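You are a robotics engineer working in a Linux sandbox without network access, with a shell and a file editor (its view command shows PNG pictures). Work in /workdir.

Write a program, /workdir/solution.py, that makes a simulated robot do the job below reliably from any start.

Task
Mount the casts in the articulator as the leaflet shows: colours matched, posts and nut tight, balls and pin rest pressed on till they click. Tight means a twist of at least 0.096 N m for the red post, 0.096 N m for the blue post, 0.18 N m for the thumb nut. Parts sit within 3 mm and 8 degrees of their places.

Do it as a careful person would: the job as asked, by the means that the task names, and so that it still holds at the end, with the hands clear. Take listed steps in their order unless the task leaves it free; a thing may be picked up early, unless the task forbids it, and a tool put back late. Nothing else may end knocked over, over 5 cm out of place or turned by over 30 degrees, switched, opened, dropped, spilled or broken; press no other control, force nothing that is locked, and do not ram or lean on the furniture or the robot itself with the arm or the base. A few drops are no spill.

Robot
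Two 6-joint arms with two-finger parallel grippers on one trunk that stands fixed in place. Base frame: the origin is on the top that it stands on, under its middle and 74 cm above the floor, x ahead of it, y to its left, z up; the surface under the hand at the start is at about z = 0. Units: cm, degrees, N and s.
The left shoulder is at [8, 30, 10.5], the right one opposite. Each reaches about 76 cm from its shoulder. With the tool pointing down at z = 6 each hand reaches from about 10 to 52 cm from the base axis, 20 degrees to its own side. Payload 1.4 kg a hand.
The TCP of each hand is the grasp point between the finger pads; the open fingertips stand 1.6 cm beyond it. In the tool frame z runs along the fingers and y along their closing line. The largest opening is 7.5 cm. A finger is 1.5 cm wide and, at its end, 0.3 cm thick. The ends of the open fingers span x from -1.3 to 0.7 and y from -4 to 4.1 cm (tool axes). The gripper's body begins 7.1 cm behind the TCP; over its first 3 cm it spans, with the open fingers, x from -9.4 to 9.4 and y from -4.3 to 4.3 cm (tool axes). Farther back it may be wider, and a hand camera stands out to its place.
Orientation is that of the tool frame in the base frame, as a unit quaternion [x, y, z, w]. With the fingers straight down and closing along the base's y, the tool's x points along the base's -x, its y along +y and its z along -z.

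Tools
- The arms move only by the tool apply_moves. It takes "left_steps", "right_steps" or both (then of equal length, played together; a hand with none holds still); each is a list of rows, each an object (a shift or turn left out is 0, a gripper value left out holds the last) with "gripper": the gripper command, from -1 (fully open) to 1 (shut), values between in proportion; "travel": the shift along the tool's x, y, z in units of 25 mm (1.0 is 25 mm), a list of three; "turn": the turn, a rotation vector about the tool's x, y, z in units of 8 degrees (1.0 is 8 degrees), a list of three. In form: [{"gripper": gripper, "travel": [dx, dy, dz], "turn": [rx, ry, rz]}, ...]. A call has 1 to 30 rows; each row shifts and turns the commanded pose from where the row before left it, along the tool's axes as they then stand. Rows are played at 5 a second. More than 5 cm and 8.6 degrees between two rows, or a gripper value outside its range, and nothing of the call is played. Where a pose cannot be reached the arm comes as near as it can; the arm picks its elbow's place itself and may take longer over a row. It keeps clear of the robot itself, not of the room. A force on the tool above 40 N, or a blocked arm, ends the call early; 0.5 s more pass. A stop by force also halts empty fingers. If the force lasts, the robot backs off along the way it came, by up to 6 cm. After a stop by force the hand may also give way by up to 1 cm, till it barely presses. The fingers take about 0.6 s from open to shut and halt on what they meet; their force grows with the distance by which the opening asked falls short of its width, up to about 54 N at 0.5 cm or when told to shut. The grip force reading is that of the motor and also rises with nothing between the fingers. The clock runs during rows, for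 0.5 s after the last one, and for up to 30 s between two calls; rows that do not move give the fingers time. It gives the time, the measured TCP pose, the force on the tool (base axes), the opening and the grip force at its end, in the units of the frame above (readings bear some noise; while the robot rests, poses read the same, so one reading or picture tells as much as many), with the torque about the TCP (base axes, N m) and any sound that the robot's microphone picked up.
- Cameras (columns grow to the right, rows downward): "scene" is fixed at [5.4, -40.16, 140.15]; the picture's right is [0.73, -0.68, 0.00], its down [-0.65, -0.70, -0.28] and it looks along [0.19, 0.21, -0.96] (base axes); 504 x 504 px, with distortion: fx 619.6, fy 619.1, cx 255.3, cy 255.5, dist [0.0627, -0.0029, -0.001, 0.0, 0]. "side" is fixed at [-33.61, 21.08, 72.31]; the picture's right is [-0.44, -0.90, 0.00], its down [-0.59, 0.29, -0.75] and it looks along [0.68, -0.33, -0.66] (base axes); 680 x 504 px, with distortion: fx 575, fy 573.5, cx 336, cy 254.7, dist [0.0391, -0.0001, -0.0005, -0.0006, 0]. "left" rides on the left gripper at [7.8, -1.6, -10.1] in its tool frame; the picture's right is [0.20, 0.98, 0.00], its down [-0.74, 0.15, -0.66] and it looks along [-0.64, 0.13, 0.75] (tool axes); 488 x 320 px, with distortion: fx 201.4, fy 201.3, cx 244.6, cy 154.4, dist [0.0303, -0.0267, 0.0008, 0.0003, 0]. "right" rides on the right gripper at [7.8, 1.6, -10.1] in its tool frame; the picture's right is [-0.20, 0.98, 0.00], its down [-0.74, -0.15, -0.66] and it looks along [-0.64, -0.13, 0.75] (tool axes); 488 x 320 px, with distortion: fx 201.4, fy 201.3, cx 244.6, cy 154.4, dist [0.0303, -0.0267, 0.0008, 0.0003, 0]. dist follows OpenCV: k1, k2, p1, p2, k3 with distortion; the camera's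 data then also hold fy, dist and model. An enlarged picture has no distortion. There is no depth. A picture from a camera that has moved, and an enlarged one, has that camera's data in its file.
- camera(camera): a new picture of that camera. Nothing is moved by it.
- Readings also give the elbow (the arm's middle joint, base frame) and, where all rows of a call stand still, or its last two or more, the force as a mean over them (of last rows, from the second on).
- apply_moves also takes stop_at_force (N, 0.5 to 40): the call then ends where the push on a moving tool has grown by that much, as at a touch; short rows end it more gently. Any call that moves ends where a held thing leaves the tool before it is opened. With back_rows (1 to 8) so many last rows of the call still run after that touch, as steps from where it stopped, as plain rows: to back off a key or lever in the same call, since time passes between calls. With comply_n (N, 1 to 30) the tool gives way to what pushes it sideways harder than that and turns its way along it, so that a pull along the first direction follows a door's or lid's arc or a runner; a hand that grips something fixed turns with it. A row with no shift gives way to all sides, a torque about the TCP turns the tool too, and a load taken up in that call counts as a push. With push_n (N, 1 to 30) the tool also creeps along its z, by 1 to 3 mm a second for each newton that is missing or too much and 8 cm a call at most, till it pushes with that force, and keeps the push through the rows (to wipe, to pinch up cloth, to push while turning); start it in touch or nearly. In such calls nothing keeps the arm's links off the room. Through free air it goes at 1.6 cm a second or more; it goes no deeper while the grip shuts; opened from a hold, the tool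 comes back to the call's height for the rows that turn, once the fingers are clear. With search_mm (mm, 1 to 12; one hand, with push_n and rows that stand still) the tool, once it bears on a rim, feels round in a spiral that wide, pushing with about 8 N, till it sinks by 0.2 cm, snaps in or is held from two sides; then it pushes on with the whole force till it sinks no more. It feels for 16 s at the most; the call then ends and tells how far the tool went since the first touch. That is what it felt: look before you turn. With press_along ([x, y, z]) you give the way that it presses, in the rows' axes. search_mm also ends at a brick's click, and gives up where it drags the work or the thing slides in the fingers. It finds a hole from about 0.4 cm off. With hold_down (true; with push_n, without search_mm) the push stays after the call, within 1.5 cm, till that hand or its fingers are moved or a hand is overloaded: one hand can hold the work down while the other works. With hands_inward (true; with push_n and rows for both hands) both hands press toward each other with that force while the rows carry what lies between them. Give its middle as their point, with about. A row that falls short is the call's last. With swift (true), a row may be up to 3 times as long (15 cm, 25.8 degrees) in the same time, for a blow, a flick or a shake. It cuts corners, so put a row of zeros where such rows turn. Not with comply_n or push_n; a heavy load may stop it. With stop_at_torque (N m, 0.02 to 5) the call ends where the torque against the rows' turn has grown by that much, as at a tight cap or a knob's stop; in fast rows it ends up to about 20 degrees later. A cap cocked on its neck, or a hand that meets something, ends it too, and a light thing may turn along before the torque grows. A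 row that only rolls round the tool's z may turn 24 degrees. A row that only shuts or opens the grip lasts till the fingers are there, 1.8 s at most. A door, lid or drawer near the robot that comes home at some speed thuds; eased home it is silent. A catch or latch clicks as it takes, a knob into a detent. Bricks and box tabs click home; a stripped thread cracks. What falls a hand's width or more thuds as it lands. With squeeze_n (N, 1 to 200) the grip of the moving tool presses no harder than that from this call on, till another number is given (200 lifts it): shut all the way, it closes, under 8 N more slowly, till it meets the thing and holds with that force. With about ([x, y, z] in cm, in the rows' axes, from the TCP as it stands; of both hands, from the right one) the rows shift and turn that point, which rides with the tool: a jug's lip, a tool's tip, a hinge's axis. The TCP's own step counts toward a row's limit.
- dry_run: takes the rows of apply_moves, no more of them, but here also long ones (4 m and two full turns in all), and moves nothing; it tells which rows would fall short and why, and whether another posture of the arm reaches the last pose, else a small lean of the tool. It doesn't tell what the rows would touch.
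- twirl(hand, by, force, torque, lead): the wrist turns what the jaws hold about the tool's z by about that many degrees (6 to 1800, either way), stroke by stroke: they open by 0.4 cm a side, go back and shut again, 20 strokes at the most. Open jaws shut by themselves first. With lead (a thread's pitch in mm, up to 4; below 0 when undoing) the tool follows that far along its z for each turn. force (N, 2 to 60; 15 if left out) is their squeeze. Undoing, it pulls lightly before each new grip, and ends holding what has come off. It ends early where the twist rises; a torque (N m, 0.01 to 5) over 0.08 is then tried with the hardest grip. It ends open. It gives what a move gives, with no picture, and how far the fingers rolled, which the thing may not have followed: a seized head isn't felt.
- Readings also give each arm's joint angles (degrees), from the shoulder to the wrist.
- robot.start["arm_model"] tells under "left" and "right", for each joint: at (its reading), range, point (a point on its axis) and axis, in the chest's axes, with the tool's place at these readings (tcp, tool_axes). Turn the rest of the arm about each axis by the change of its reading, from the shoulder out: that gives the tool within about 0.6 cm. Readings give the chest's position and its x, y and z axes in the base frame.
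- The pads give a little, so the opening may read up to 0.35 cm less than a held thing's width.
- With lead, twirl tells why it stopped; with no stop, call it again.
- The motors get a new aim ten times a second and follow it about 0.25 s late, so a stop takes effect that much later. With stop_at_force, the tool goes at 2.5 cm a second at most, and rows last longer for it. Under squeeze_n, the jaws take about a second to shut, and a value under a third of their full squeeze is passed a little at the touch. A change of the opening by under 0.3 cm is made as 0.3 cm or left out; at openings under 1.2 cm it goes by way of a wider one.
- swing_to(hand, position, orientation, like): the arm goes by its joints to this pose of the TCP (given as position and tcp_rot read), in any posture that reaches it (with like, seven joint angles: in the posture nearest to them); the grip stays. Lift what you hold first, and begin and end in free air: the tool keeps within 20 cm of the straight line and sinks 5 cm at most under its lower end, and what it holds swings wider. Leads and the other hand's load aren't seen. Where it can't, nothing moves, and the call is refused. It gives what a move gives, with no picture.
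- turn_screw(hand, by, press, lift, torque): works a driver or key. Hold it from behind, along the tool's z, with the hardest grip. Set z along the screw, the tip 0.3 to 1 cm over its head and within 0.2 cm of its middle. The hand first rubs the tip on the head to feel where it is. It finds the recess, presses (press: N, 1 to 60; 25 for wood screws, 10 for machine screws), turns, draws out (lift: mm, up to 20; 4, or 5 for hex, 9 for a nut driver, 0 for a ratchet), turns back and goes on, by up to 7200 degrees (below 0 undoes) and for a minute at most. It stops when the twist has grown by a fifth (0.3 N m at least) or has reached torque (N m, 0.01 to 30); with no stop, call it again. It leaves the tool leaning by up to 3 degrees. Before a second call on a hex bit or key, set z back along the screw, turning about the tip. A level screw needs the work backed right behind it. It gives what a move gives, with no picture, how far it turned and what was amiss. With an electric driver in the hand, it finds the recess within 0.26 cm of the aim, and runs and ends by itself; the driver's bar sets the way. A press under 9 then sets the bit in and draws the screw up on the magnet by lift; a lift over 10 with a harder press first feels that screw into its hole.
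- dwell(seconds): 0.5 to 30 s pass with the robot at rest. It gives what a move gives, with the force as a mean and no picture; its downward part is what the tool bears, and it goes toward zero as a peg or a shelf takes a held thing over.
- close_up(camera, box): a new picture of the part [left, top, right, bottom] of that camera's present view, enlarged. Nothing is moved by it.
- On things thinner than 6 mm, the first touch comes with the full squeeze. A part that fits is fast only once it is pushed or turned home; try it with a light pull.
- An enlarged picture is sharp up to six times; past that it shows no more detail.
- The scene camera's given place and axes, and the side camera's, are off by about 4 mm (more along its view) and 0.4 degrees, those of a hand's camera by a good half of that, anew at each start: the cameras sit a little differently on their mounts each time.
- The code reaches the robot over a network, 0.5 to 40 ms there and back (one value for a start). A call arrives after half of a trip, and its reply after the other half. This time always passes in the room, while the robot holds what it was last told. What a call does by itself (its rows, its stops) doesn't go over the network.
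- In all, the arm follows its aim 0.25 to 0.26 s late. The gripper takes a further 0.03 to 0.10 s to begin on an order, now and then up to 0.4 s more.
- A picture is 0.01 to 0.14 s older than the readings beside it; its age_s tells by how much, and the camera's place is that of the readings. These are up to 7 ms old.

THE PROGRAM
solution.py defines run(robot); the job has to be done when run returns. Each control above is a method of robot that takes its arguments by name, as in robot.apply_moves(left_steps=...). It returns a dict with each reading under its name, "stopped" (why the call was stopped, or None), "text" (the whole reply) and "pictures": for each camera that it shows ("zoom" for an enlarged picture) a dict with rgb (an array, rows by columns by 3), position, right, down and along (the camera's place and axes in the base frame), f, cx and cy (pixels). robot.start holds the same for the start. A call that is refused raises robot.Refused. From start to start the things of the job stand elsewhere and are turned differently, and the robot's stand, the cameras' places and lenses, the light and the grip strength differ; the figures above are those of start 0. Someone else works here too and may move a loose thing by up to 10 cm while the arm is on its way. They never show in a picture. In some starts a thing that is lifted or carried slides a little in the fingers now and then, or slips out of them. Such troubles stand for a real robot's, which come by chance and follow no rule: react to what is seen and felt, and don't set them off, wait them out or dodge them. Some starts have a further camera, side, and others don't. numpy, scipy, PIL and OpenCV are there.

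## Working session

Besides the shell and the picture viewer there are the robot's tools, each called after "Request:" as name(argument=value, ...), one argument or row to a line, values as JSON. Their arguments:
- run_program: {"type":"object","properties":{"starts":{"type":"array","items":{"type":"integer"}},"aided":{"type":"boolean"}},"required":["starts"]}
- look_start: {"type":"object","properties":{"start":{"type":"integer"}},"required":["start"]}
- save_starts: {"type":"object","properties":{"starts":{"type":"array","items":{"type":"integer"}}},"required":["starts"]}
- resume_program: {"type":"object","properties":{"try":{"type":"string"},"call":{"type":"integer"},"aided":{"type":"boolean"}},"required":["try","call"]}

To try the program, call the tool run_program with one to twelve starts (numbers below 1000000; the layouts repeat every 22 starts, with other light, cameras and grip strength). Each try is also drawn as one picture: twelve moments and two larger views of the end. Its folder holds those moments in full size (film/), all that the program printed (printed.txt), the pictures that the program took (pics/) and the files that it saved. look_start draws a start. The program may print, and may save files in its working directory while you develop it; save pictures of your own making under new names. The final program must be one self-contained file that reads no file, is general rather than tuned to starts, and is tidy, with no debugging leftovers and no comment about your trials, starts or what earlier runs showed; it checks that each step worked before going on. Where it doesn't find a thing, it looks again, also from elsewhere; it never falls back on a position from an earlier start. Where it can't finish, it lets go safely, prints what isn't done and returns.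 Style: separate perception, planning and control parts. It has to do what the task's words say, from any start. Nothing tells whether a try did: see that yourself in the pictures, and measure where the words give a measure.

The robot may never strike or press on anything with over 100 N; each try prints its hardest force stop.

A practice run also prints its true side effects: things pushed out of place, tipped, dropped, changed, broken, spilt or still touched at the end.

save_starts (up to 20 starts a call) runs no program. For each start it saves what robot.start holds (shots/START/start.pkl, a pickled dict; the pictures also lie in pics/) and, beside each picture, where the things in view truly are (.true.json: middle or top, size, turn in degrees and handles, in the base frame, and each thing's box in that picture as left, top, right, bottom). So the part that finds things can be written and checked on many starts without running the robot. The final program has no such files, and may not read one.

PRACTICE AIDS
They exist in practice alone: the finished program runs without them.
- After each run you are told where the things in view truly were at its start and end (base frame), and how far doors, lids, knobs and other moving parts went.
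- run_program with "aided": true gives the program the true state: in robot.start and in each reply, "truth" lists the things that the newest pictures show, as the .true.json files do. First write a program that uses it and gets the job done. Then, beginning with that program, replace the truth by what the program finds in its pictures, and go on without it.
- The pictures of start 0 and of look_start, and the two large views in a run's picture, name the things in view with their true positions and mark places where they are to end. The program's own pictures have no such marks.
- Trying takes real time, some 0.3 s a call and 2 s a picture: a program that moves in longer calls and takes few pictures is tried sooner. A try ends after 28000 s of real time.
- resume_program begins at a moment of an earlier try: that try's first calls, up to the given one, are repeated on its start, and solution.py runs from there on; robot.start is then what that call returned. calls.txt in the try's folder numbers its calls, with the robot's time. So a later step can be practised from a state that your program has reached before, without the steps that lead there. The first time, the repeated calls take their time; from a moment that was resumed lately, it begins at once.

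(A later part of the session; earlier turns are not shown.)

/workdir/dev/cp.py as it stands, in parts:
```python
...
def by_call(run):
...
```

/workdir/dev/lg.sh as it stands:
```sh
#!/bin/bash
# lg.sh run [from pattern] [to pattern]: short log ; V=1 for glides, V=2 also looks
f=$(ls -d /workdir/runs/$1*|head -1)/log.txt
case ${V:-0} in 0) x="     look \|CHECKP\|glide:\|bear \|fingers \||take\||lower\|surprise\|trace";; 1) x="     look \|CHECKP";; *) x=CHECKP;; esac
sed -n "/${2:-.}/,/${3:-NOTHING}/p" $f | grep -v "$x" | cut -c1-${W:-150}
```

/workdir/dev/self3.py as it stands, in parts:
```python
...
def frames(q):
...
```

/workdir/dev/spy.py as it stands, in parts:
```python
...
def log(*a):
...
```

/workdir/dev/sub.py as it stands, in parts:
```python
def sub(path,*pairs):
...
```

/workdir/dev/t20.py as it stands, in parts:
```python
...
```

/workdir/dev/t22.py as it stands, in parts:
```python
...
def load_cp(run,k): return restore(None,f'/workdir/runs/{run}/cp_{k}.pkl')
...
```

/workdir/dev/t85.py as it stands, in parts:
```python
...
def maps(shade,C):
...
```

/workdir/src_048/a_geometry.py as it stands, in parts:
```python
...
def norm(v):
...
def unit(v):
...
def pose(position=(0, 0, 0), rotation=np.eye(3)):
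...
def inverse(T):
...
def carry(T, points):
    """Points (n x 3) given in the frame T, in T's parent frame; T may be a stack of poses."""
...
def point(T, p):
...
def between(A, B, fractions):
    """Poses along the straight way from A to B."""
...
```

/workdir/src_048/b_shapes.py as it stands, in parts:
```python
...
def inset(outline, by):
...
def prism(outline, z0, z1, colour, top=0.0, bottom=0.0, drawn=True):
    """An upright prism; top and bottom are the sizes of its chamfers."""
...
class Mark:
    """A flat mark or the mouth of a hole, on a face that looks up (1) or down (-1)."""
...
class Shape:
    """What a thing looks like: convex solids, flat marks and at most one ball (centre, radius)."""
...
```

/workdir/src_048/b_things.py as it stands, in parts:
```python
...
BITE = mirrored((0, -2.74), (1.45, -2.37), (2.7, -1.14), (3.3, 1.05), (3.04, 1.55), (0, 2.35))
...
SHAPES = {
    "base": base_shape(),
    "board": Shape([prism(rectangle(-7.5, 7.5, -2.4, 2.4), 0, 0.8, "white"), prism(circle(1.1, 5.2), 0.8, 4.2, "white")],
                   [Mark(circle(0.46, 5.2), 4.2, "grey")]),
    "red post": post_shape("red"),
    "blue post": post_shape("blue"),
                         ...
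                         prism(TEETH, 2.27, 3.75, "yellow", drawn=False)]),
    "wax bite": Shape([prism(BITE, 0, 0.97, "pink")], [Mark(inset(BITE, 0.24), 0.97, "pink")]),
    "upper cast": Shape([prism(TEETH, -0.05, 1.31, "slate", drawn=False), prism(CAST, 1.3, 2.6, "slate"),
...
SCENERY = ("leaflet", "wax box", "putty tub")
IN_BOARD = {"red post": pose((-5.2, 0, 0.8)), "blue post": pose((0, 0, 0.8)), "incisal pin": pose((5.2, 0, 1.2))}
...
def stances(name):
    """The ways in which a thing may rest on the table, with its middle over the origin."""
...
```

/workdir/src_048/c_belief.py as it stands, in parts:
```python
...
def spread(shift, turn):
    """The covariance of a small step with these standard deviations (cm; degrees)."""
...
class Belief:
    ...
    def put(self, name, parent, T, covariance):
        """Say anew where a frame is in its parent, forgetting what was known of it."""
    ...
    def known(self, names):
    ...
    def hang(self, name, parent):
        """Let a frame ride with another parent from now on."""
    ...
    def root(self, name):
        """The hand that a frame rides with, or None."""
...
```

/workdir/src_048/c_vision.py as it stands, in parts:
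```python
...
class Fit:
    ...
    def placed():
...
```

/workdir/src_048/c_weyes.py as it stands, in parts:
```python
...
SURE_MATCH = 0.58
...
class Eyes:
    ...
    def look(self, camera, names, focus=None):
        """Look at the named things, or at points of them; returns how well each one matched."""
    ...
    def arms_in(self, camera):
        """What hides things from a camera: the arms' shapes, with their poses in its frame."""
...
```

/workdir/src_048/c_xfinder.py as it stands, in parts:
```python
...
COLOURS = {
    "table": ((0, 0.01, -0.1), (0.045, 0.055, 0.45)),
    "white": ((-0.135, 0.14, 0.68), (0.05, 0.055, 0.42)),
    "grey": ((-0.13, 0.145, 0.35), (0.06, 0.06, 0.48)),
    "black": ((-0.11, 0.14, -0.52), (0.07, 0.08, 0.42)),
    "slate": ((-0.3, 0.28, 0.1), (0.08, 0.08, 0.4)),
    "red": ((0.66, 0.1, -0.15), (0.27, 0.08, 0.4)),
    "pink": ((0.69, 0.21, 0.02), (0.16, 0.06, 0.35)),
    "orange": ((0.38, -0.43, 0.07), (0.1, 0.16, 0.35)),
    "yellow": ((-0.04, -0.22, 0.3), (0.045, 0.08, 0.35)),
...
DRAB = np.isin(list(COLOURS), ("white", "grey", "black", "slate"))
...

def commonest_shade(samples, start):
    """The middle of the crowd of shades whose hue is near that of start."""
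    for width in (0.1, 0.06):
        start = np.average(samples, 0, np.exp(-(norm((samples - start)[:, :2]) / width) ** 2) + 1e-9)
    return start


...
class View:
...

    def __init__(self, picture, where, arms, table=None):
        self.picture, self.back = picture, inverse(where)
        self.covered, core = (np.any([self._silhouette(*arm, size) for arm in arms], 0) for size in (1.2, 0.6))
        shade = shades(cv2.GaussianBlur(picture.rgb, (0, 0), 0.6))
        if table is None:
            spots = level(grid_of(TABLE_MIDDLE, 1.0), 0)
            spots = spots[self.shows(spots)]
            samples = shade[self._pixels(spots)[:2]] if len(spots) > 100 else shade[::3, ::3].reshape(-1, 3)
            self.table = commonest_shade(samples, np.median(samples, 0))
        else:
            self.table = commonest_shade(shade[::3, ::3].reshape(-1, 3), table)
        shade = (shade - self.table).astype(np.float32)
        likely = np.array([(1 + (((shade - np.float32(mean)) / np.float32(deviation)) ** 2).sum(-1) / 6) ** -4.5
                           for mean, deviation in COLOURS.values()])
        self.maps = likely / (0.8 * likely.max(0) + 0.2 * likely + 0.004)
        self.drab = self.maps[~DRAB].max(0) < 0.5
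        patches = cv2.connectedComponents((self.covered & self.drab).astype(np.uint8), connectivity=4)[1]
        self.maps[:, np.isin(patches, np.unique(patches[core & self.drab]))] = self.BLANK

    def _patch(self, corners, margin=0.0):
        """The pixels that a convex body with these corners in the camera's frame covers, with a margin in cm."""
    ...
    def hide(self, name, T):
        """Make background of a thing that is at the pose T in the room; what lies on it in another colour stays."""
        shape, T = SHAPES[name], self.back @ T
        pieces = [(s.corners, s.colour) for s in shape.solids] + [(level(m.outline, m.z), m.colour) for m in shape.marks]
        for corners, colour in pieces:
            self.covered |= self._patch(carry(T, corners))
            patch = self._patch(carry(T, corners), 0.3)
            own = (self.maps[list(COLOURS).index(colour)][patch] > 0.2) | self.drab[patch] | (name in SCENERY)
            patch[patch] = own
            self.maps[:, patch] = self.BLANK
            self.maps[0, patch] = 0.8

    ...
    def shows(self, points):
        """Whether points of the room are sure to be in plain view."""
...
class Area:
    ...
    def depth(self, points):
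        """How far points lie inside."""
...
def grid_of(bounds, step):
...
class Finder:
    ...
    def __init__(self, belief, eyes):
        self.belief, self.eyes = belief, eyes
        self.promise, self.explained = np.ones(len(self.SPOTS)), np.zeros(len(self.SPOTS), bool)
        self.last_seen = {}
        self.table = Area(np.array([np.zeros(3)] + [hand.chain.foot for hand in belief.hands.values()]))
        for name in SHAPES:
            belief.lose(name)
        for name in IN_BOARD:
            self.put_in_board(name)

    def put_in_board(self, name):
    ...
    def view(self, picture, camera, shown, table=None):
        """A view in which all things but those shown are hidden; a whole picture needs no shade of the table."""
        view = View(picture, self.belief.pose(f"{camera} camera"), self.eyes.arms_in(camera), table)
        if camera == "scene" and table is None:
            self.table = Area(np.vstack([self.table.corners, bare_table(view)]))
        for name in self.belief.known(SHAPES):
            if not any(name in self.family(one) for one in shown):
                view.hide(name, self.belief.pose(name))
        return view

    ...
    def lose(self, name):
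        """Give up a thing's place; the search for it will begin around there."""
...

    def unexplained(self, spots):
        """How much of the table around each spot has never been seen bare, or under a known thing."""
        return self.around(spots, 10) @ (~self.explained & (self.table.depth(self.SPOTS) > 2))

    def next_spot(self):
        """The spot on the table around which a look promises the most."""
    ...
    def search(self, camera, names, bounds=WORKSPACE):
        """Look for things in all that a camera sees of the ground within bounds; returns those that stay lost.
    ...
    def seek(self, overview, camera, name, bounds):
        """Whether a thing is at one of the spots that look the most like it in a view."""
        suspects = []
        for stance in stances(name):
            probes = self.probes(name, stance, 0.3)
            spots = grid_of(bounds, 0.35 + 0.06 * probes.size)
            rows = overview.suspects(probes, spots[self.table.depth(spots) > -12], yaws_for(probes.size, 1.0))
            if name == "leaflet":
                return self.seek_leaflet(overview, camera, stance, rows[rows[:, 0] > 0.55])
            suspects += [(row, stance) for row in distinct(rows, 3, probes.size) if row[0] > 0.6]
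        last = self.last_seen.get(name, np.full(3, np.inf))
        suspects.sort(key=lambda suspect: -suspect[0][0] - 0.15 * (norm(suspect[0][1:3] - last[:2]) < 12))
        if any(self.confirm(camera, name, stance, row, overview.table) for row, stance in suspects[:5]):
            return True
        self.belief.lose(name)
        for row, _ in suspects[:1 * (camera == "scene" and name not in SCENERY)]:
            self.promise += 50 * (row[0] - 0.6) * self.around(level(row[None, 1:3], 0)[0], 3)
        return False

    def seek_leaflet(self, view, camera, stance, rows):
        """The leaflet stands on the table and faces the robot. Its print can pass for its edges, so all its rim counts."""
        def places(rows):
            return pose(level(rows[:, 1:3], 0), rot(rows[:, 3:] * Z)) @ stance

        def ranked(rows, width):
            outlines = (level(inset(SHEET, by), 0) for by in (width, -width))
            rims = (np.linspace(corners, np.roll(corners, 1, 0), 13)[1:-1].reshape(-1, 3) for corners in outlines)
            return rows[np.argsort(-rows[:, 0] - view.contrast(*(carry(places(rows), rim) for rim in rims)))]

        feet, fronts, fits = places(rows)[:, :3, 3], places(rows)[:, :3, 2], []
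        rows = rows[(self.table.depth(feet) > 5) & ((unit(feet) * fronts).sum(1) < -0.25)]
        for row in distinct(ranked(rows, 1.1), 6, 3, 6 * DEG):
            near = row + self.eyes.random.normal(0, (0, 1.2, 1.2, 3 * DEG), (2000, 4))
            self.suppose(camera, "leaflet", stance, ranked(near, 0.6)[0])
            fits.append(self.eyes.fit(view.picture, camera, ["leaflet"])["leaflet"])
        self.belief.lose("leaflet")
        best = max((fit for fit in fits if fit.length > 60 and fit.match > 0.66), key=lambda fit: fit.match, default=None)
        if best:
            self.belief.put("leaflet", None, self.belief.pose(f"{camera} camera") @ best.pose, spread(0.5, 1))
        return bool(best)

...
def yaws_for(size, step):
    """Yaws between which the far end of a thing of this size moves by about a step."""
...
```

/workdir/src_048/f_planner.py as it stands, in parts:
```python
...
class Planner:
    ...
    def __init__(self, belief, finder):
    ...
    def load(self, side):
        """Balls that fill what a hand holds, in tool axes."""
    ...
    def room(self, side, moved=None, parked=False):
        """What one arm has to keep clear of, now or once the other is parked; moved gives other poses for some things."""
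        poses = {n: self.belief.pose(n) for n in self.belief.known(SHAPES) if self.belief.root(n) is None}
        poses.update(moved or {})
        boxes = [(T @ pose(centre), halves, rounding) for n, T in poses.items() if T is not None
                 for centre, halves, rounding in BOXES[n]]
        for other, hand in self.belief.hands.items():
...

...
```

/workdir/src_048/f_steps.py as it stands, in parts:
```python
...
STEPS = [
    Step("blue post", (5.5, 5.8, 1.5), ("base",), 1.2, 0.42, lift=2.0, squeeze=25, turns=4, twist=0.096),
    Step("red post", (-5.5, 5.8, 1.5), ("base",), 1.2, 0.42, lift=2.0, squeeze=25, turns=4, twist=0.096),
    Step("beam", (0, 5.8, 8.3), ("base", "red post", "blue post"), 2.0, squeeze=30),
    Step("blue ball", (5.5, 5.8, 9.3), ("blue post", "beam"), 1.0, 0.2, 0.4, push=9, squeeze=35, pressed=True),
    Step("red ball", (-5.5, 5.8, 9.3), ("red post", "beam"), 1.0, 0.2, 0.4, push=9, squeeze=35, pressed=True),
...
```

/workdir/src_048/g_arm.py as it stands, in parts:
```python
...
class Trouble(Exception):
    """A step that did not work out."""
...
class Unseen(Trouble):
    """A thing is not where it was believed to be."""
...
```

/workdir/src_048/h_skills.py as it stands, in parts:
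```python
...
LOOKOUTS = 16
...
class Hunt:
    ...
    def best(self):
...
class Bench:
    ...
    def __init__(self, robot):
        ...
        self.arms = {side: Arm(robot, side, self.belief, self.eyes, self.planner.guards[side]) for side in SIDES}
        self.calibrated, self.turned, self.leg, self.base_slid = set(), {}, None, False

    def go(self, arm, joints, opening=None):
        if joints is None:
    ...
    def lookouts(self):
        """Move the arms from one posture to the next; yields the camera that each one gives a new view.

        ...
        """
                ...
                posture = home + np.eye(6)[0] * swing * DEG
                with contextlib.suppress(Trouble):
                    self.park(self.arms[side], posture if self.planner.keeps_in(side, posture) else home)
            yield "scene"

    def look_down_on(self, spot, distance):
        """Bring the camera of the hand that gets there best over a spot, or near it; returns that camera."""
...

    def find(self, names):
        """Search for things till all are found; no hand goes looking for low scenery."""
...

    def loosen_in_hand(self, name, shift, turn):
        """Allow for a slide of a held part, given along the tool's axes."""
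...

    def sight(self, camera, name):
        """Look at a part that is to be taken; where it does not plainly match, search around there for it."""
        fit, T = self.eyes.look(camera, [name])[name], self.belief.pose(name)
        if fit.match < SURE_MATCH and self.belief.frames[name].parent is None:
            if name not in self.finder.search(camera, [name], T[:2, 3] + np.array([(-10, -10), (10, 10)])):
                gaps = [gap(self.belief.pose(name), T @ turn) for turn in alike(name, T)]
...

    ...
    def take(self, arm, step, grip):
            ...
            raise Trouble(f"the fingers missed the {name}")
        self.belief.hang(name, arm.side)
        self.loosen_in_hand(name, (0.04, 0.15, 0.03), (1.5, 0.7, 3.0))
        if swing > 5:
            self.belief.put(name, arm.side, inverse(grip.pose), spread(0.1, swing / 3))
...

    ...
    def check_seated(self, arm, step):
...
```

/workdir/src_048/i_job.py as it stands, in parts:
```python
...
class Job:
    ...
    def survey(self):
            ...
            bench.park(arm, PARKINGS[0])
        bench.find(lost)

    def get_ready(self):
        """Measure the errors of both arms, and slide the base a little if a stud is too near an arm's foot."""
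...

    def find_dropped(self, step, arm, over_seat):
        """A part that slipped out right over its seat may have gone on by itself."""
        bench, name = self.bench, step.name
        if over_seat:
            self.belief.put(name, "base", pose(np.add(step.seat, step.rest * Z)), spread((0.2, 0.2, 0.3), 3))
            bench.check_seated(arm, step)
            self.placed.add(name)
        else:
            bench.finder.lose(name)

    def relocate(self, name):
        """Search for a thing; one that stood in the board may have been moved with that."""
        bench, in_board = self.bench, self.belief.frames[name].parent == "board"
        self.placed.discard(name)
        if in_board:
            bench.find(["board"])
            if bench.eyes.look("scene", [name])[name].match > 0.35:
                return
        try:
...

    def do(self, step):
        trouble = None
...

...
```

```bash
cd /workdir && cp -r src src_048_keep 2>/dev/null; python3 - <<'EOF'
import sys; sys.path.insert(0,'dev')
from sub import *
sub('src/b_things.py','Shape([prism(BITE, 0, 0.97, "pink")], [Mark(inset(BITE, 0.24), 0.97, "pink")])','Shape([prism(BITE, 0, 0.97, "red")], [Mark(inset(BITE, 0.24), 0.97, "red")])')
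sub('src/c_xfinder.py',
'''    "red": ((0.66, 0.1, -0.15), (0.27, 0.08, 0.4)),
    "pink": ((0.69, 0.21, 0.02), (0.16, 0.06, 0.35)),
''','''    "red": ((0.7, 0.12, -0.15), (0.3, 0.11, 0.5)),
''',
'''def commonest_shade(samples, start):''','''def colour_maps(shade, leniency=1.0):
    """How well each colour fits each pixel's shade, against the colour that fits it best."""
    means, deviations = np.float32(list(COLOURS.values())).transpose(1, 0, 2)
    deviations[1:] *= leniency
    likely = np.array([(1 + (((shade - m) / d) ** 2).sum(-1) / 6) ** -4.5 for m, d in zip(means, deviations)])
    return likely / (0.8 * likely.max(0) + 0.2 * likely + 0.004)


def commonest_shade(samples, start):''',
'''    def __init__(self, picture, where, arms, table=None):''','''    def __init__(self, picture, where, arms, table=None, lenient=False):''',
'''        likely = np.array([(1 + (((shade - np.float32(mean)) / np.float32(deviation)) ** 2).sum(-1) / 6) ** -4.5
                           for mean, deviation in COLOURS.values()])
        self.maps = likely / (0.8 * likely.max(0) + 0.2 * likely + 0.004)
        self.drab = self.maps[~DRAB].max(0) < 0.5
''','''        self.maps = colour_maps(shade)
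        self.drab = self.maps[~DRAB].max(0) < 0.5
        if lenient:
            self.maps[1:] = np.maximum(self.maps, colour_maps(shade, 1.8))[1:]
''',
'''            own = (self.maps[list(COLOURS).index(colour)][patch] > 0.2) | self.drab[patch] | (name in SCENERY)
            patch[patch] = own
''','''            if name in SCENERY:
                patch |= self._patch(carry(T, corners), 1.5) & self.drab
            else:
                patch &= (self.maps[list(COLOURS).index(colour)] > 0.2) | self.drab
''',
'''        self.last_seen = {}
''','''        self.last_seen, self.shunned, self.lenient = {}, [], False
''',
'''self.eyes.arms_in(camera), table)''','''self.eyes.arms_in(camera), table, self.lenient)''',
'''    def unexplained(self, spots):''','''    def shun(self, name):
        """Search for a thing elsewhere from now on, as what is in its place may only look like it."""
        self.shunned.append((name, point(self.belief.pose(name), SHAPES[name].centre)))

    def relent(self):
        """Search anew in shunned places too, or else with the colours taken less strictly; False if that is so already."""
        changes = bool(self.shunned) or not self.lenient
        self.lenient, self.shunned, self.promise = self.lenient or not self.shunned, [], self.promise.clip(1)
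        return changes

    def unexplained(self, spots):''',
'''        suspects = []
        for stance in stances(name):
            probes = self.probes(name, stance, 0.3)
            spots = grid_of(bounds, 0.35 + 0.06 * probes.size)
            rows = overview.suspects(probes, spots[self.table.depth(spots) > -12], yaws_for(probes.size, 1.0))
''','''        if name in IN_BOARD and self.stands_in_board(overview, camera, name):
            return True
        suspects, shunned = [], np.reshape([spot[:2] for one, spot in self.shunned if one == name], (-1, 1, 2))
        for stance in stances(name):
            probes = self.probes(name, stance, 0.3)
            spots = grid_of(bounds, 0.35 + 0.06 * probes.size)
            spots = spots[(self.table.depth(spots) > -12) & (norm(spots - shunned) > probes.size + 3).all(0)]
            rows = overview.suspects(probes, spots, yaws_for(probes.size, 1.0))
''',
'''    def seek_leaflet(self''','''    def stands_in_board(self, view, camera, name):
        self.put_in_board(name)
        if self.belief.known([name]) and shows(view.picture, SHAPES[name], view.back @ self.belief.pose(name)):
            fit = self.eyes.look(camera, [name])[name]
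            if fit.match > SURE_MATCH - 0.15 * self.lenient and fit.length > 5:
                return True
        self.belief.lose(name)
        return False

    def seek_leaflet(self''')
sub('src/f_planner.py','''        poses = {n: self.belief.pose(n) for n in self.belief.known(SHAPES) if self.belief.root(n) is None}
''','''        known = self.belief.known(SHAPES)
        poses = {n: self.belief.pose(n) for n in known if self.belief.root(n) is None}
        poses.update({n: self.belief.pose("board") @ T for n, T in IN_BOARD.items() if n not in known})
''')
between('src/h_skills.py','    def find(self, names):','    def loosen_in_hand','''    def search(self, names):
        """Look from one place after the other till things are found; returns those that stay lost."""
        for camera in self.lookouts():
            names = self.finder.search(camera, names)
            if not names:
                return names
        for _ in range(LOOKOUTS):
            if set(names) - set(SCENERY[1:]):
                with contextlib.suppress(Trouble):
                    names = self.finder.search(self.look_down_on(self.finder.next_spot(), 18), names)
        return names

    def find(self, names):
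        """Search for things anew, and ever less strictly, till all but scenery are found."""
        for name in names:
            self.finder.lose(name)
        while set(names := self.search(names)) - set(SCENERY):
            if not self.finder.relent():
                raise Trouble(f"not found: {', '.join(names)}")

''')
sub('src/h_skills.py','''        """Look at a part that is to be taken; where it does not plainly match, search around there for it."""
        fit, T = self.eyes.look(camera, [name])[name], self.belief.pose(name)
        if fit.match < SURE_MATCH and self.belief.frames[name].parent is None:
''','''        """Look at a part that is to be taken; where it does not plainly match, search around there, in the end elsewhere."""
        fit, T = self.eyes.look(camera, [name])[name], self.belief.pose(name)
        if fit.match < SURE_MATCH and self.belief.frames[name].parent is None:
            self.doubts[name] += 1
            if self.doubts[name] % 4 == 3:
                self.finder.shun(name)
                raise Unseen(name)
''',
'''        self.calibrated, self.turned, self.leg, self.base_slid = set(), {}, None, False
''','''        self.calibrated, self.turned, self.leg, self.base_slid = set(), {}, None, False
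        self.doubts = collections.Counter()
''',
'''        self.belief.hang(name, arm.side)
        self.loosen_in_hand(name, (0.04, 0.15, 0.03), (1.5, 0.7, 3.0))
''','''        del self.doubts[name]
        self.belief.hang(name, arm.side)
        self.loosen_in_hand(name, (0.04, 0.15, 0.03), (1.5, 0.7, 3.0))
''')
between('src/i_job.py','    def find_dropped(','    def do(self','''    def find_dropped(self, step, arm, over_seat):
        """A part that slipped out right over its seat may have gone on by itself."""
        bench, name = self.bench, step.name
        if over_seat:
            self.belief.put(name, "base", pose(np.add(step.seat, step.rest * Z)), spread((0.2, 0.2, 0.3), 3))
            bench.check_seated(arm, step)
            self.placed.add(name)
        else:
            bench.finder.lose(name)

    def relocate(self, name):
        """Search for a thing; one that stood in the board may have been moved with that."""
        self.placed.discard(name)
        if self.belief.frames[name].parent == "board":
            self.bench.find(["board"])
        self.bench.find([name])

''')
sub('src/i_job.py','''        bench.find(lost)

    def get_ready''','''        with contextlib.suppress(Trouble):
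            bench.find(lost)

    def get_ready''')
EOF
head -30 src/a_geometry.py; rm -rf src_048_keep; ls -d src_*; python3 --version
```

```text
"""Mount the casts in the dental articulator.

The file has five parts: geometry, shapes of the parts, perception, planning and control; the
job at its end puts them together. Lengths are in cm, angles in radians unless a name says
otherwise, and a pose is a 4 x 4 matrix.
"""
import contextlib
import functools
import itertools
import re
from dataclasses import dataclass, replace

import cv2
import numpy as np
from scipy.linalg import block_diag
from scipy.spatial import ConvexHull
from scipy.spatial.transform import Rotation

# ======================================================================================
# Geometry
# ======================================================================================

DEG, TURN = np.pi / 180, 2 * np.pi
X, Y, Z = np.eye(3)


def norm(v):
    return np.linalg.norm(v, axis=-1)


src_045
src_047
src_048
Python 3.13.15
```

```bash
cd /workdir && python3 - <<'EOF'
import sys; sys.path.insert(0,'dev')
from sub import *
sub('src/a_geometry.py','import contextlib\n','import collections\nimport contextlib\n')
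sub('src/i_job.py','''        """A part that slipped out right over its seat may have gone on by itself."""
        bench, name = self.bench, step.name
''','''        """A part that slipped out right over its seat may have gone on by itself, or likewise back into the board."""
        bench, name = self.bench, step.name
        from_board = inverse(self.belief.pose("board") @ IN_BOARD.get(name, pose())) @ self.belief.pose(name)
''','''            self.placed.add(name)
        else:
            bench.finder.lose(name)
''','''            self.placed.add(name)
        elif name in IN_BOARD and norm(from_board[:2, 3]) < 1:
            bench.finder.put_in_board(name)
        else:
            bench.finder.lose(name)
''')
EOF
python3 build.py spy tr trf
cd dev && (python3 t13.py 23 14 109 124 116 122 > /tmp/a.txt 2>&1 & python3 t13.py 151 105 118 155 104 148 > /tmp/b.txt 2>&1; wait; cat /tmp/a.txt /tmp/b.txt | cut -c1-260)
```

```text
3415 lines
23 lost [('blue ball', [22.0, 43.0])] 62s 20 shots cam [ 0.    0.05  0.42 -0.05 -0.34  0.14] OFF [] gone []
14 lost [] 48s 16 shots cam [-0.03  0.02 -0.62  0.18 -0.32  0.02] OFF [] gone []
109 lost [('board', None), ('green plate', [22.0, 26.0])] 52s 15 shots cam [-0.07 -0.04  0.24 -0.22  0.15 -0.08] OFF [] gone []
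124 lost [] 49s 16 shots cam [ 0.06 -0.07 -0.13  0.18 -0.2   0.33] OFF [] gone []
116 lost [('board', None), ('green plate', [24.0, 34.0])] 43s 15 shots cam [ 0.01  0.11  0.42  0.18 -0.01  0.01] OFF [] gone []
122 lost [('pin rest', [41.0, 48.0])] 71s 18 shots cam [-0.07 -0.01  0.3  -0.3  -0.19  0.09] OFF [] gone []
        base T99/68/99 T97/62/95 T99/55/99 T95/54/94 T89/59/88 T89/56/88
       board T90/83/88 T89/82/88 T87/77/84 T72/69/69 T67/41/64
        beam T95/90/93 T95/85/92 T95/77/92 T93/76/88 T93/73/88 T85/63/77 T84/62/74
    red ball T89/77/86 T91/67/86 T89/67/88 T93/60/94 T85/62/81 T87/44/84 T89/41/88 y81/30/74 y81/30/80
   blue ball F73/23/67 F69/10/65 T92/66/92 T95/61/92 T89/63/84 T90/58/86 T85/51/77 T80/49/71 T86/38/85 T84/28/77
 green plate T99/79/98 T99/78/99 T98/76/99 T99/74/99
    pin rest F71/28/94 T95/97/93 T98/94/97 T96/95/93 T97/92/95 T90/93/84
  lower cast T99/86/99 T99/81/98 T91/88/94 T97/80/98 T99/64/99 T71/87/63 y97/49/94 y97/43/99 y99/41/99 y99/40/98
    wax bite T95/84/98 T98/79/99 T98/76/99 T97/77/98 T96/77/99 T95/77/95
  upper cast T99/75/100 T96/76/93 T95/72/98 T99/65/100 T86/77/78 T81/75/71 y96/35/93 y94/33/88 y86/37/77 y92/28/90
orange plate T99/85/98 T93/90/95 T96/87/94 T94/86/91 T94/81/92 T95/79/92
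   upper arm T95/89/92 T96/86/95 T93/87/89 T87/90/87 T95/82/93 T97/75/98
   thumb nut T99/76/99 T98/71/98 T97/70/94 T99/68/99 T99/66/98 T97/57/94
     leaflet ?90/93/0 ?89/93/0 ?88/92/0 ?91/88/0 ?91/88/0 ?88/88/0 ?90/86/0 ?83/92/0 ?83/92/0 ?85/89/0 ?84/89/0 ?85/86/0 ?84/86/0 ?80/90/0 ?82/85/0 ?90/76/0 ?90/73/0 ?73/89/0 ?76/86/0 ?83/77/0 ?86/71/0 ?88/66/0 ?85/67/0 ?73/77/0 ?82/67/0 ?83/62/0 ?80/64/0 ?80/
     wax box ?69/86/71 ?67/87/74 ?79/73/85 ?75/76/82 ?76/74/78 ?77/68/79
   putty tub ?98/63/98 ?99/56/99 T96/61/96 T98/57/98 T92/60/92 T92/58/92
151 lost [('wax box', None), ('board', [23.0, 32.0]), ('putty tub', [62.0, -41.0])] 41s 15 shots cam [ 0.05  0.03  0.34  0.15 -0.19  0.07] OFF [] gone []
105 lost [('upper arm', [44.0, 41.0]), ('beam', [32.0, 41.0]), ('pin rest', [18.0, 26.0])] 52s 22 shots cam [ 0.05  0.15  1.2  -0.35  0.02  0.06] OFF [] gone []
118 lost [('green plate', [25.0, 32.0])] 41s 15 shots cam [ 0.04  0.03 -0.31  0.67  0.02  0.12] OFF [] gone []
155 lost [('orange plate', [33.0, -38.0]), ('blue ball', [22.0, 43.0])] 56s 20 shots cam [ 0.03  0.06  1.03  0.19 -0.48  0.06] OFF [] gone []
104 lost [('wax box', None), ('pin rest', [36.0, 42.0]), ('thumb nut', [40.0, -44.0])] 48s 16 shots cam [0.02 0.06 0.14 0.29 0.03 0.11] OFF [] gone []
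148 lost [('wax box', None), ('pin rest', [36.0, 42.0]), ('thumb nut', [40.0, -44.0])] 53s 19 shots cam [ 0.   -0.06 -0.44 -0.07 -0.34  0.19] OFF [] gone []
        base T96/65/96 T99/60/100 T98/58/97 T99/56/99 T99/54/99 T98/53/98
       board T89/84/86 T89/83/87 T91/75/90 T73/89/73 T89/71/91
        beam F70/45/62 T98/91/96 T93/86/88 T94/83/90 T94/81/89 T93/64/89 T92/64/86
    red ball T89/74/90 T91/72/87 T93/65/89 T85/69/79 T87/66/84 T93/58/89 T84/55/75 T84/47/82 T78/32/72 y79/29/71 y78/27/73
   blue ball F72/32/70 F75/13/67 T88/71/84 T91/68/86 T95/62/94 T90/67/89 T86/71/85 T84/37/77
 green plate T99/78/99 T99/75/99 T99/74/99 T99/74/99 T99/73/99
    pin rest F77/26/70 F69/5/65 T99/99/99 T99/93/99 T91/93/84
  lower cast T97/91/99 T97/90/99 T99/88/99 T99/83/99 T99/79/99 T99/77/99
    wax bite T99/78/99 T99/77/99 T99/77/99 T89/82/94 T92/78/99 T87/82/89
  upper cast T97/77/95 T97/78/94 T99/71/100 T95/74/90 T99/66/100 T84/81/89 y97/37/94 y99/34/100 y96/31/92 y95/24/95
orange plate T96/87/98 T93/89/90 T94/87/92 T93/86/90 T96/81/95
   upper arm T98/83/99 T99/80/99 T97/81/95 T98/74/98 T95/73/95
   thumb nut F78/22/99 F78/20/96 F78/16/99 T98/78/97 T99/73/98 T96/65/94 T98/63/96
     leaflet ?92/93/0 ?90/93/0 ?89/94/0 ?88/93/0 ?87/93/0 ?89/91/0 ?86/93/0 ?92/85/0 ?83/94/0 ?87/89/0 ?89/87/0 ?84/91/0 ?89/85/0 ?88/84/0 ?82/89/0 ?85/85/0 ?80/89/0 ?82/87/0 ?79/85/0 ?85/76/0 ?81/77/0 ?74/83/0 ?83/73/0 ?86/69/0 ?90/64/0 ?77/76/0 ?85/68/0 ?78/
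     wax box ?93/85/92 ?86/74/86 ?70/83/79
   putty tub ?98/64/98 ?98/63/98 ?99/60/99 ?68/75/68 ?79/55/79 T95/58/95
```

```bash
cd /workdir && V=2 W=150 dev/lg.sh 048_start213 "do pin rest" "DONE pin rest" | grep -v "swing" | cut -c1-150 | head -90
```

```text
[494 649s] do pin rest
[495 649s]    plan leg(left grip(tilt -50) [41.42 17.84  1.5 ] c5.7 last) -14.999999999999998
[495 649s] ||take left pin rest grip(tilt -50)
[497 656s]     look l pin rest m0.80 l16 d0.17
[501 659s]     look l pin rest m0.72 l15 d0.16
[502 659s]     look l pin rest m0.68 l15 d0.16
[504 660s]     look l pin rest m0.75 l14 d0.07
[506 661s]      surprise pin rest as left sees it 34
[506 661s]      surprise pin rest as left sees it 31
[506 661s]      surprise pin rest as left sees it 28
[506 661s]      surprise pin rest as left sees it 25
[506 661s]     look l pin rest m0.69 l8 d0.13
[508 663s]   truth pin rest [63.6, 18.1, 0.6] yaw 104.0 tilt 0 [0.0, 1.2] belief [63.39 18.41  0.56] yaw -137.8 tilt 0.1
[509 665s]    fingers 2.92 15.6 {'squeeze_n': 20.0}
[511 666s]     look l pin rest m0.92 l6 d0.20
[511 666s]    in hand [-0.26 -0.03 -0.03  0.09 -0.85  0.2 ]
[511 666s] |||lower left pin rest .
[515 669s]     look l upper cast m0.59 l66 d0.62
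[516 669s]     look l base m0.79 l154 d0.08 | pin rest m0.82 l13 d0.05
[518 671s]     look l base m0.75 l145 d0.02 | pin rest m0.78 l8 d0.05
[522 674s]     look l base m0.88 l41 d0.14 | pin rest m0.88 l6 d0.05
[523 674s]      surprise base as scene sees it 62
[523 674s]     look s base m0.63 l29 d1.11 | pin rest m0.00 l0 d0.01
[527 677s]     look l base m0.87 l46 d0.18 | pin rest m0.92 l6 d0.08
[527 677s]    = pin rest: true xy [-0.38  0.26] z [2.5, 3.7] yaw -63 tilt 0 | belief [-0.01  0.04  1.04] yaw 55.2 tilt 0.1
[528 678s]    glide: miss [-0.03 -0.05  0.49] F [0.8 1.2 3.7] (2.2, 1)
[529 678s]     look l base m0.88 l41 d0.20 | pin rest m0.94 l8 d0.07
[529 678s]    sank to 0.77 False [-0. -0.  0.] 2.2 1
[530 679s]    glide: miss [-0.1  -0.01  0.08] F [ 3.6  1.5 -1.1] (2.5, 1)
[532 680s]     look l base m0.88 l42 d0.14 | pin rest m0.93 l6 d0.06
[533 680s]     look s base m0.41 l31 d2.16 | pin rest m0.00 l0 d0.04
[537 684s]     look l base m0.88 l45 d0.14 | pin rest m0.91 l6 d0.15
[537 684s]    = pin rest: true xy [-0.3  0.2] z [2.4, 3.6] yaw -63 tilt 1 | belief [0.12 0.03 1.01] yaw 55.3 tilt 0.2
[538 686s]    glide: miss [-0.06 -0.06  0.45] F [0.3 1.8 5. ] (2.1, 2)
[539 686s]     look l base m0.88 l41 d0.20 | pin rest m0.88 l6 d0.11
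[539 686s]    sank to 0.73 False [-0.06  0.09  0.  ] 2.1 2
[540 687s]    glide: miss [-0.23 -0.   -0.16] F [ 0.1 -1.3 -1.9] (2.2, 3)
[544 690s]      surprise pin rest as left sees it 249
[544 690s]     look l base m0.88 l41 d0.18 | pin rest m0.88 l6 d0.80
[545 690s]     look s base m0.59 l30 d0.66 | pin rest m0.00 l0 d0.01
[548 692s]     look l base m0.88 l43 d0.10 | pin rest m0.87 l6 d0.05
[552 695s]     look l base m0.87 l43 d0.16 | pin rest m0.80 l7 d0.03
[556 697s]     look l base m0.84 l42 d0.14 | pin rest m0.87 l7 d0.06
[556 697s]    = pin rest: true xy [-0.62  0.05] z [2.4, 3.9] yaw -65 tilt 4 | belief [-0.21 -0.18  1.11] yaw 54.9 tilt 0.3
[557 699s]    glide: miss [ 0.08 -0.12  0.49] F [-1.   0.4  4.3] (2.0, 4)
[558 699s]      surprise green plate as left sees it 21
[558 699s]     look l base m0.88 l40 d0.19 | pin rest m0.72 l7 d0.08
[558 699s]    sank to 0.70 False [0.15 0.06 0.  ] 2.0 4
[559 700s]    glide: miss [-0.07 -0.04 -0.13] F [ 0.6  0.4 -1. ] (2.2, 4)
[563 702s]     look l base m0.88 l46 d0.13 | pin rest m0.83 l7 d0.07
[564 702s]     look s base m0.42 l30 d2.11 | pin rest m0.00 l0 d0.04
[567 706s]     look l base m0.87 l47 d0.13 | pin rest m0.83 l7 d0.10
[567 706s]    = pin rest: true xy [-0.5   0.45] z [2.3, 3.9] yaw -65 tilt 4 | belief [-0.04  0.23  1.08] yaw 55.2 tilt 0.2
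[568 707s]    glide: miss [-0.    0.03  0.47] F [0.1 0.4 3.8] (2.0, 5)
[569 707s]     look l base m0.88 l42 d0.16 | pin rest m0.69 l7 d0.03
[569 707s]    sank to 0.71 False [-0.12 -0.15  0.  ] 2.0 5
[570 708s]    glide: miss [-0.13  0.01  0.  ] F [-0.7 -0.7 -1.4] (2.3, 5)
[574 711s]     look l base m0.88 l43 d0.18 | pin rest m0.81 l7 d0.09
[575 711s]     look s base m0.42 l32 d2.18 | pin rest m0.00 l0 d0.04
[577 714s]     look l base m0.89 l46 d0.12 | pin rest m0.77 l7 d0.08
[577 714s]    = pin rest: true xy [-0.3  0.2] z [2.2, 3.8] yaw -65 tilt 5 | belief [ 0.22 -0.05  0.97] yaw 55.1 tilt 0.4
[578 715s]    glide: miss [ 0.04 -0.06  0.51] F [-0.2 -0.1  3.6] (2.0, 5)
[579 715s]     look l base m0.88 l41 d0.19 | pin rest m0.83 l7 d0.06
[579 715s]    sank to 0.73 False [-0.    0.21  0.  ] 2.0 5
[580 716s]    glide: miss [-0.09  0.   -0.09] F [-0.1  0.  -2. ] (2.2, 5)
[584 718s]     look l base m0.88 l47 d0.15 | pin rest m0.74 l7 d0.07
[585 718s]     look s base m0.43 l31 d2.12 | pin rest m0.00 l0 d0.04
[587 722s]     look l base m0.87 l47 d0.13 | pin rest m0.79 l7 d0.06
[587 722s]    = pin rest: true xy [-0.41  0.39] z [2.2, 3.8] yaw -65 tilt 5 | belief [0.13 0.21 1.03] yaw 55.2 tilt 0.1
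[588 723s]    glide: miss [-0.06 -0.04  0.52] F [-1.2  0.   2.7] (2.0, 6)
[589 723s]     look l base m0.88 l42 d0.18 | pin rest m0.84 l7 d0.03
[589 723s]    sank to 0.74 False [-0.21  0.06  0.  ] 2.0 6
[590 724s]    glide: miss [-0.07 -0.01 -0.02] F [ 0.6  0.1 -1.9] (2.2, 6)
[594 726s]     look l base m0.88 l45 d0.12 | pin rest m0.75 l7 d0.06
[595 726s]     look s base m0.56 l30 d0.66 | pin rest m0.00 l0 d0.01
[599 731s]     look l base m0.88 l46 d0.12 | pin rest m0.70 l7 d0.18
[599 731s]    = pin rest: true xy [-0.74  0.25] z [2.1, 3.8] yaw -65 tilt 6 | belief [-0.18  0.05  0.97] yaw 55.0 tilt 0.2
[600 732s]    glide: miss [ 0.   -0.01  0.47] F [0.7 1.1 3.9] (1.8, 10)
[601 732s]     look l base m0.88 l42 d0.16 | pin rest m0.72 l7 d0.12
[601 732s]    sank to 0.79 False [ 0.12 -0.18  0.  ] 1.8 10
[602 733s]    glide: miss [-0.08  0.   -0.07] F [5.7 1.1 0. ] (1.9, 10)
[604 734s]     look l base m0.86 l45 d0.13 | pin rest m0.73 l7 d0.06
[605 734s]     look s base m0.40 l31 d2.15 | pin rest m0.00 l0 d0.04
[605 734s]    = pin rest: true xy [-0.54  0.  ] z [2.0, 3.9] yaw -65 tilt 11 | belief [-0.02 -0.17  1.05] yaw 55.2 tilt 0.2
[606 737s]    glide: miss [-0.05 -0.04  0.59] F [-0.3  1.7  4.4] (1.8, 11)
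[607 737s]     look l base m0.86 l43 d0.18 | pin rest m0.69 l7 d0.05
[607 737s]    sank to 0.85 False [0.21 0.12 0.  ] 1.8 11
[608 738s]    glide: miss [-0.19 -0.06 -0.06] F [ 0.9  0.3 -3.4] (1.9, 11)
[610 739s]     look l base m0.88 l42 d0.18 | pin rest m0.72 l7 d0.14
[611 739s]     look s base m0.58 l36 d0.81 | pin rest m0.00 l0 d0.01
```

```bash
cd /workdir/dev && cat cp.py | head -30; cat t22.py | head -20; cat t60.py
```

```text
"""cp.py run call,call,... [cols] : the pictures taken at these calls -> pics/m1.png"""
import sys,glob,cv2
sys.path.insert(0,'/workdir/dev')
from rect import tile,out
def files(run):
    fs=sorted(glob.glob(f'/workdir/runs/{run}/pics/*_zoom.png'),key=lambda f:int(f.split('/')[-1].split('_')[0]))
    return {int(f.split('/')[-1].split('_')[0]):f for f in fs}
def by_call(run):
    k=0; m={}
    for l in open(f'/workdir/runs/{run}/calls.txt'):
        p=l.split()
        if p[3] in('close_up','camera'): m[int(p[0])]=k; k+=1
    fs=list(files(run).values())
    return {c:fs[k] for c,k in m.items() if k<len(fs)}
if __name__=='__main__':
    m=by_call(sys.argv[1]); cols=int(sys.argv[3]) if len(sys.argv)>3 else 3; ims=[]
    for a in sys.argv[2].split(','):
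      lo,hi=map(int,(a.split('-')*2)[:2])
      for c in range(lo,hi+1):
        if c in m:
            im=cv2.imread(m[c]); w=1560//cols; im=cv2.resize(im,(w,int(im.shape[0]*w/im.shape[1])),interpolation=cv2.INTER_AREA); cv2.putText(im,str(c),(4,16),0,.55,(255,0,255),2); ims.append(im)
    out(tile(ims[:20],cols))
from t20 import *
class NoRobot: start=None
def load_cp(run,k): return restore(None,f'/workdir/runs/{run}/cp_{k}.pkl')
if __name__=='__main__':
    job=load_cp('035_start4',11); J=job.bench; b=J.belief
    for n in ('upper arm','leaflet'): T=b.pose(n); print(n,T[:3,3],yaw_of(T)/DEG)
    print([ (t['name'],t['centre'],t['yaw'],t['size']) for t in Spy.truth.values() if t['name']=='leaflet'])
    why(J,'upper arm',b.pose('upper arm'),GRIPS['upper arm']+OFF_CENTRE_GRIPS['upper arm'])
    s=STEPS[11]; print('seat'); why(J,'upper arm',J.seat(s),GRIPS['upper arm'])
    for side in SIDES: print(side,J.planner.grip_costs(side,'upper arm',GRIPS['upper arm'],J.seat(s),s.entry+.7)[0])
"""t60.py RUNS pattern: per 'lower' episode: grip, pecks, first/last true-belief offsets"""
import sys,glob,re,numpy as np
pat=sys.argv[2]
for run in sorted(sum((glob.glob(f'/workdir/runs/{r}*_start*') for r in sys.argv[1].split(',')),[])):
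    try: L=open(run+'/log.txt').read().split('\n')
    except OSError: continue
    grip=None; ep=None; out=[]
    for l in L:
        m=re.search(r'\|take (\w+) (.*) grip\((.*)\)',l)
        if m: grip=m[3]
        m=re.search(r'\|lower (\w+) (.*) \.',l)
        if m:
            ep=dict(name=m[2],side=m[1],grip=grip,eq=[],sank=[],call=l.split()[0][1:],bad=False); out.append(ep)
        if ep is None: continue
        m=re.search(r'= (.*): true xy \[(.*?)\].*tilt (\S+) \| belief \[(.*?)\] yaw \S+ tilt (\S+)',l)
        if m and m[1]==ep['name']:
            t=np.array(m[2].split(),float); b=np.array(m[4].split(),float)[:2]; ep['eq'].append((t-b,m[3],m[5]))
        m=re.search(r'sank to (\S+)',l)
        if m: ep['sank'].append(float(m[1]))
        if 'does not go on' in l and 'TROUBLE' in l: ep['bad']=True
    for ep in out:
        if re.search(pat,ep['name']) and ep['eq']:
            e=ep['eq'][0]
            print(run.split('/')[-1],ep['call'],ep['side'][0],ep['name'],ep['grip'],'pecks',len(ep['sank']),'BAD' if ep['bad'] else '','off',np.round(e[0],2),'tilt',e[1],e[2])
```

```bash
cd /workdir/dev && cat > t86.py <<'EOF'
"""first line-up error along / across the hand camera's level sight line, per part"""
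from t22 import *
import cp,re
R=[]
for run in sorted(sum((glob.glob(f'/workdir/runs/{r}_start*') for r in ('040','045','047','048')),[])):
    if not os.path.exists(run+'/cp_2.pkl'): continue
    name=run.split('/')[-1]; L=open(run+'/log.txt').read().split('\n'); m_=cp.by_call(name)
    try: B=load_cp(name,2).belief.pose('base')
    except Exception as e: print(name,'no cp',type(e)); continue
    bias={}; ep=None; eps=[]
    for l in L:
        m=re.search(r'\|take (\w+) (.*) grip\(tilt (\S+?)[ )]',l)
        if m: tilt=float(m[3])
        m=re.search(r'\|lower (\w+) (.*) \.',l)
        if m: ep=dict(name=m[2],tilt=tilt,eq=[],n=0,run=name,bad=False); eps.append(ep)
        m=re.search(r'^\[(\d+) .*= (.*): true xy \[(.*?)\].*tilt (\S+) \| belief \[(.*?)\] yaw',l)
        if m and ep and m[2]==ep['name']: ep['eq'].append((int(m[1]),np.array(m[3].split(),float),np.array(m[5].split(),float)))
        if ep and 'sank to' in l: ep['n']+=1
        if ep and 'does not go on' in l: ep['bad']=True
    for ep in eps:
        last=[e for e in eps if e['name']==ep['name']][-1]
        if len(last['eq'])<2 or not ep['eq'] or last['bad']: continue
        c,t,b=ep['eq'][0]; e=t-b[:2]-last['eq'][-1][1]
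        k=max(k for k in m_ if k<=c and json.load(open(m_[k][:-4]+'.json'))['position'][2]<70) if c in m_ and 0 else None
        for k in range(c,c-6,-1):
            if k in m_ and (j:=json.load(open(m_[k][:-4]+'.json')))['position'][2]<70: break
        s=[s for s in STEPS if s.name==ep['name']][0]; ray=unit(np.add(s.seat,s.entry*Z)-point(inverse(B),j['position'])); h=unit(ray[:2])
        R.append((ep['name'],ep['tilt'],norm(ray[:2]),e@h,e[0]*-h[1]+e[1]*h[0],ep['n'],ep['bad'],name))
pickle.dump(R,open('/tmp/R.pkl','wb'))
for s in STEPS:
    A=np.array([r[1:7] for r in R if r[0]==s.name],float)
    print('%12s n%2d level %.2f along %.2f+-%.2f across %.2f+-%.2f pecks %.1f bad %d'%(s.name,len(A),A[:,1].mean(),A[:,2].mean(),A[:,2].std(),A[:,3].mean(),A[:,3].std(),A[:,4].mean(),A[:,5].sum()))
for r in R:
    if r[5]>2: print('%12s tilt %3.0f level %.2f along %5.2f across %5.2f pecks %d'%r[:6],'BAD' if r[6] else '',r[7])
EOF
python3 t86.py
```

```text
   blue post n39 level 0.45 along 0.01+-0.08 across 0.00+-0.06 pecks 1.1 bad 0
    red post n39 level 0.45 along -0.01+-0.08 across -0.01+-0.06 pecks 1.0 bad 0
        beam n38 level 0.62 along -0.02+-0.05 across -0.01+-0.04 pecks 1.2 bad 0
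   blue ball n37 level 0.54 along -0.00+-0.10 across 0.00+-0.05 pecks 2.2 bad 1
    red ball n37 level 0.62 along 0.01+-0.08 across -0.01+-0.04 pecks 2.1 bad 2
 green plate n37 level 0.53 along -0.00+-0.06 across 0.01+-0.05 pecks 1.9 bad 2
    pin rest n39 level 0.61 along 0.04+-0.11 across 0.00+-0.04 pecks 2.3 bad 3
  lower cast n37 level 0.68 along 0.05+-0.07 across -0.00+-0.05 pecks 1.6 bad 1
    wax bite n37 level 0.69 along 0.14+-0.11 across 0.03+-0.07 pecks 2.1 bad 2
  upper cast n34 level 0.57 along 0.04+-0.08 across 0.01+-0.08 pecks 1.0 bad 0
orange plate n34 level 0.58 along -0.00+-0.09 across -0.01+-0.09 pecks 1.0 bad 0
   upper arm n34 level 0.70 along -0.01+-0.07 across -0.00+-0.08 pecks 1.0 bad 0
 incisal pin n32 level 0.59 along -0.02+-0.11 across 0.01+-0.09 pecks 1.3 bad 0
   thumb nut n32 level 0.69 along 0.03+-0.07 across -0.00+-0.08 pecks 1.2 bad 0
   blue ball tilt  60 level 0.34 along  0.12 across  0.10 pecks 5  040_start11
   blue ball tilt  70 level 0.53 along  0.05 across  0.11 pecks 3  040_start13
    wax bite tilt -50 level 0.98 along  0.13 across  0.07 pecks 16 BAD 040_start13
   blue ball tilt -70 level 0.98 along -0.11 across -0.05 pecks 16 BAD 040_start20
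 green plate tilt  30 level 0.11 along  0.08 across  0.01 pecks 16 BAD 040_start21
 green plate tilt  30 level 0.10 along  0.16 across -0.03 pecks 16 BAD 040_start21
    wax bite tilt -10 level 0.79 along  0.25 across -0.06 pecks 3  040_start21
   blue ball tilt -70 level 0.97 along  0.07 across  0.05 pecks 9  040_start25
    red ball tilt  70 level 0.49 along  0.04 across -0.02 pecks 5  040_start25
   blue ball tilt -70 level 0.99 along  0.30 across -0.06 pecks 6  045_start177
    red ball tilt -70 level 0.97 along  0.11 across  0.01 pecks 16 BAD 045_start181
    red ball tilt -70 level 0.98 along  0.28 across -0.12 pecks 16 BAD 045_start181
    pin rest tilt   0 level 0.53 along  0.23 across  0.09 pecks 16 BAD 045_start181
    pin rest tilt   0 level 0.59 along  0.16 across -0.01 pecks 6  045_start181
   blue ball tilt  60 level 0.34 along  0.04 across  0.12 pecks 5  045_start187
    wax bite tilt -10 level 0.72 along  0.08 across  0.11 pecks 16 BAD 045_start187
    wax bite tilt -10 level 0.80 along  0.26 across  0.07 pecks 5  045_start187
    red ball tilt  60 level 0.37 along  0.10 across  0.04 pecks 4  045_start190
    wax bite tilt -10 level 0.71 along  0.35 across -0.02 pecks 4  047_start176
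  lower cast tilt -20 level 0.83 along  0.16 across -0.05 pecks 4  047_start186
    pin rest tilt   0 level 0.55 along  0.10 across -0.05 pecks 3  047_start188
 incisal pin tilt -25 level 0.52 along  0.19 across -0.11 pecks 10  047_start189
        beam tilt   0 level 0.57 along -0.02 across  0.02 pecks 3  048_start189
  lower cast tilt -40 level 0.90 along  0.07 across -0.01 pecks 10 BAD 048_start189
   thumb nut tilt -10 level 0.68 along  0.03 across  0.07 pecks 5  048_start189
    pin rest tilt  30 level 0.13 along -0.03 across -0.05 pecks 5  048_start205
   blue ball tilt -70 level 0.99 along -0.20 across  0.07 pecks 3  048_start212
    pin rest tilt -50 level 0.98 along  0.47 across -0.04 pecks 10 BAD 048_start213
  lower cast tilt -40 level 0.90 along  0.20 across  0.01 pecks 3  048_start215
    pin rest tilt -50 level 0.98 along  0.22 across -0.04 pecks 10 BAD 048_start219
```

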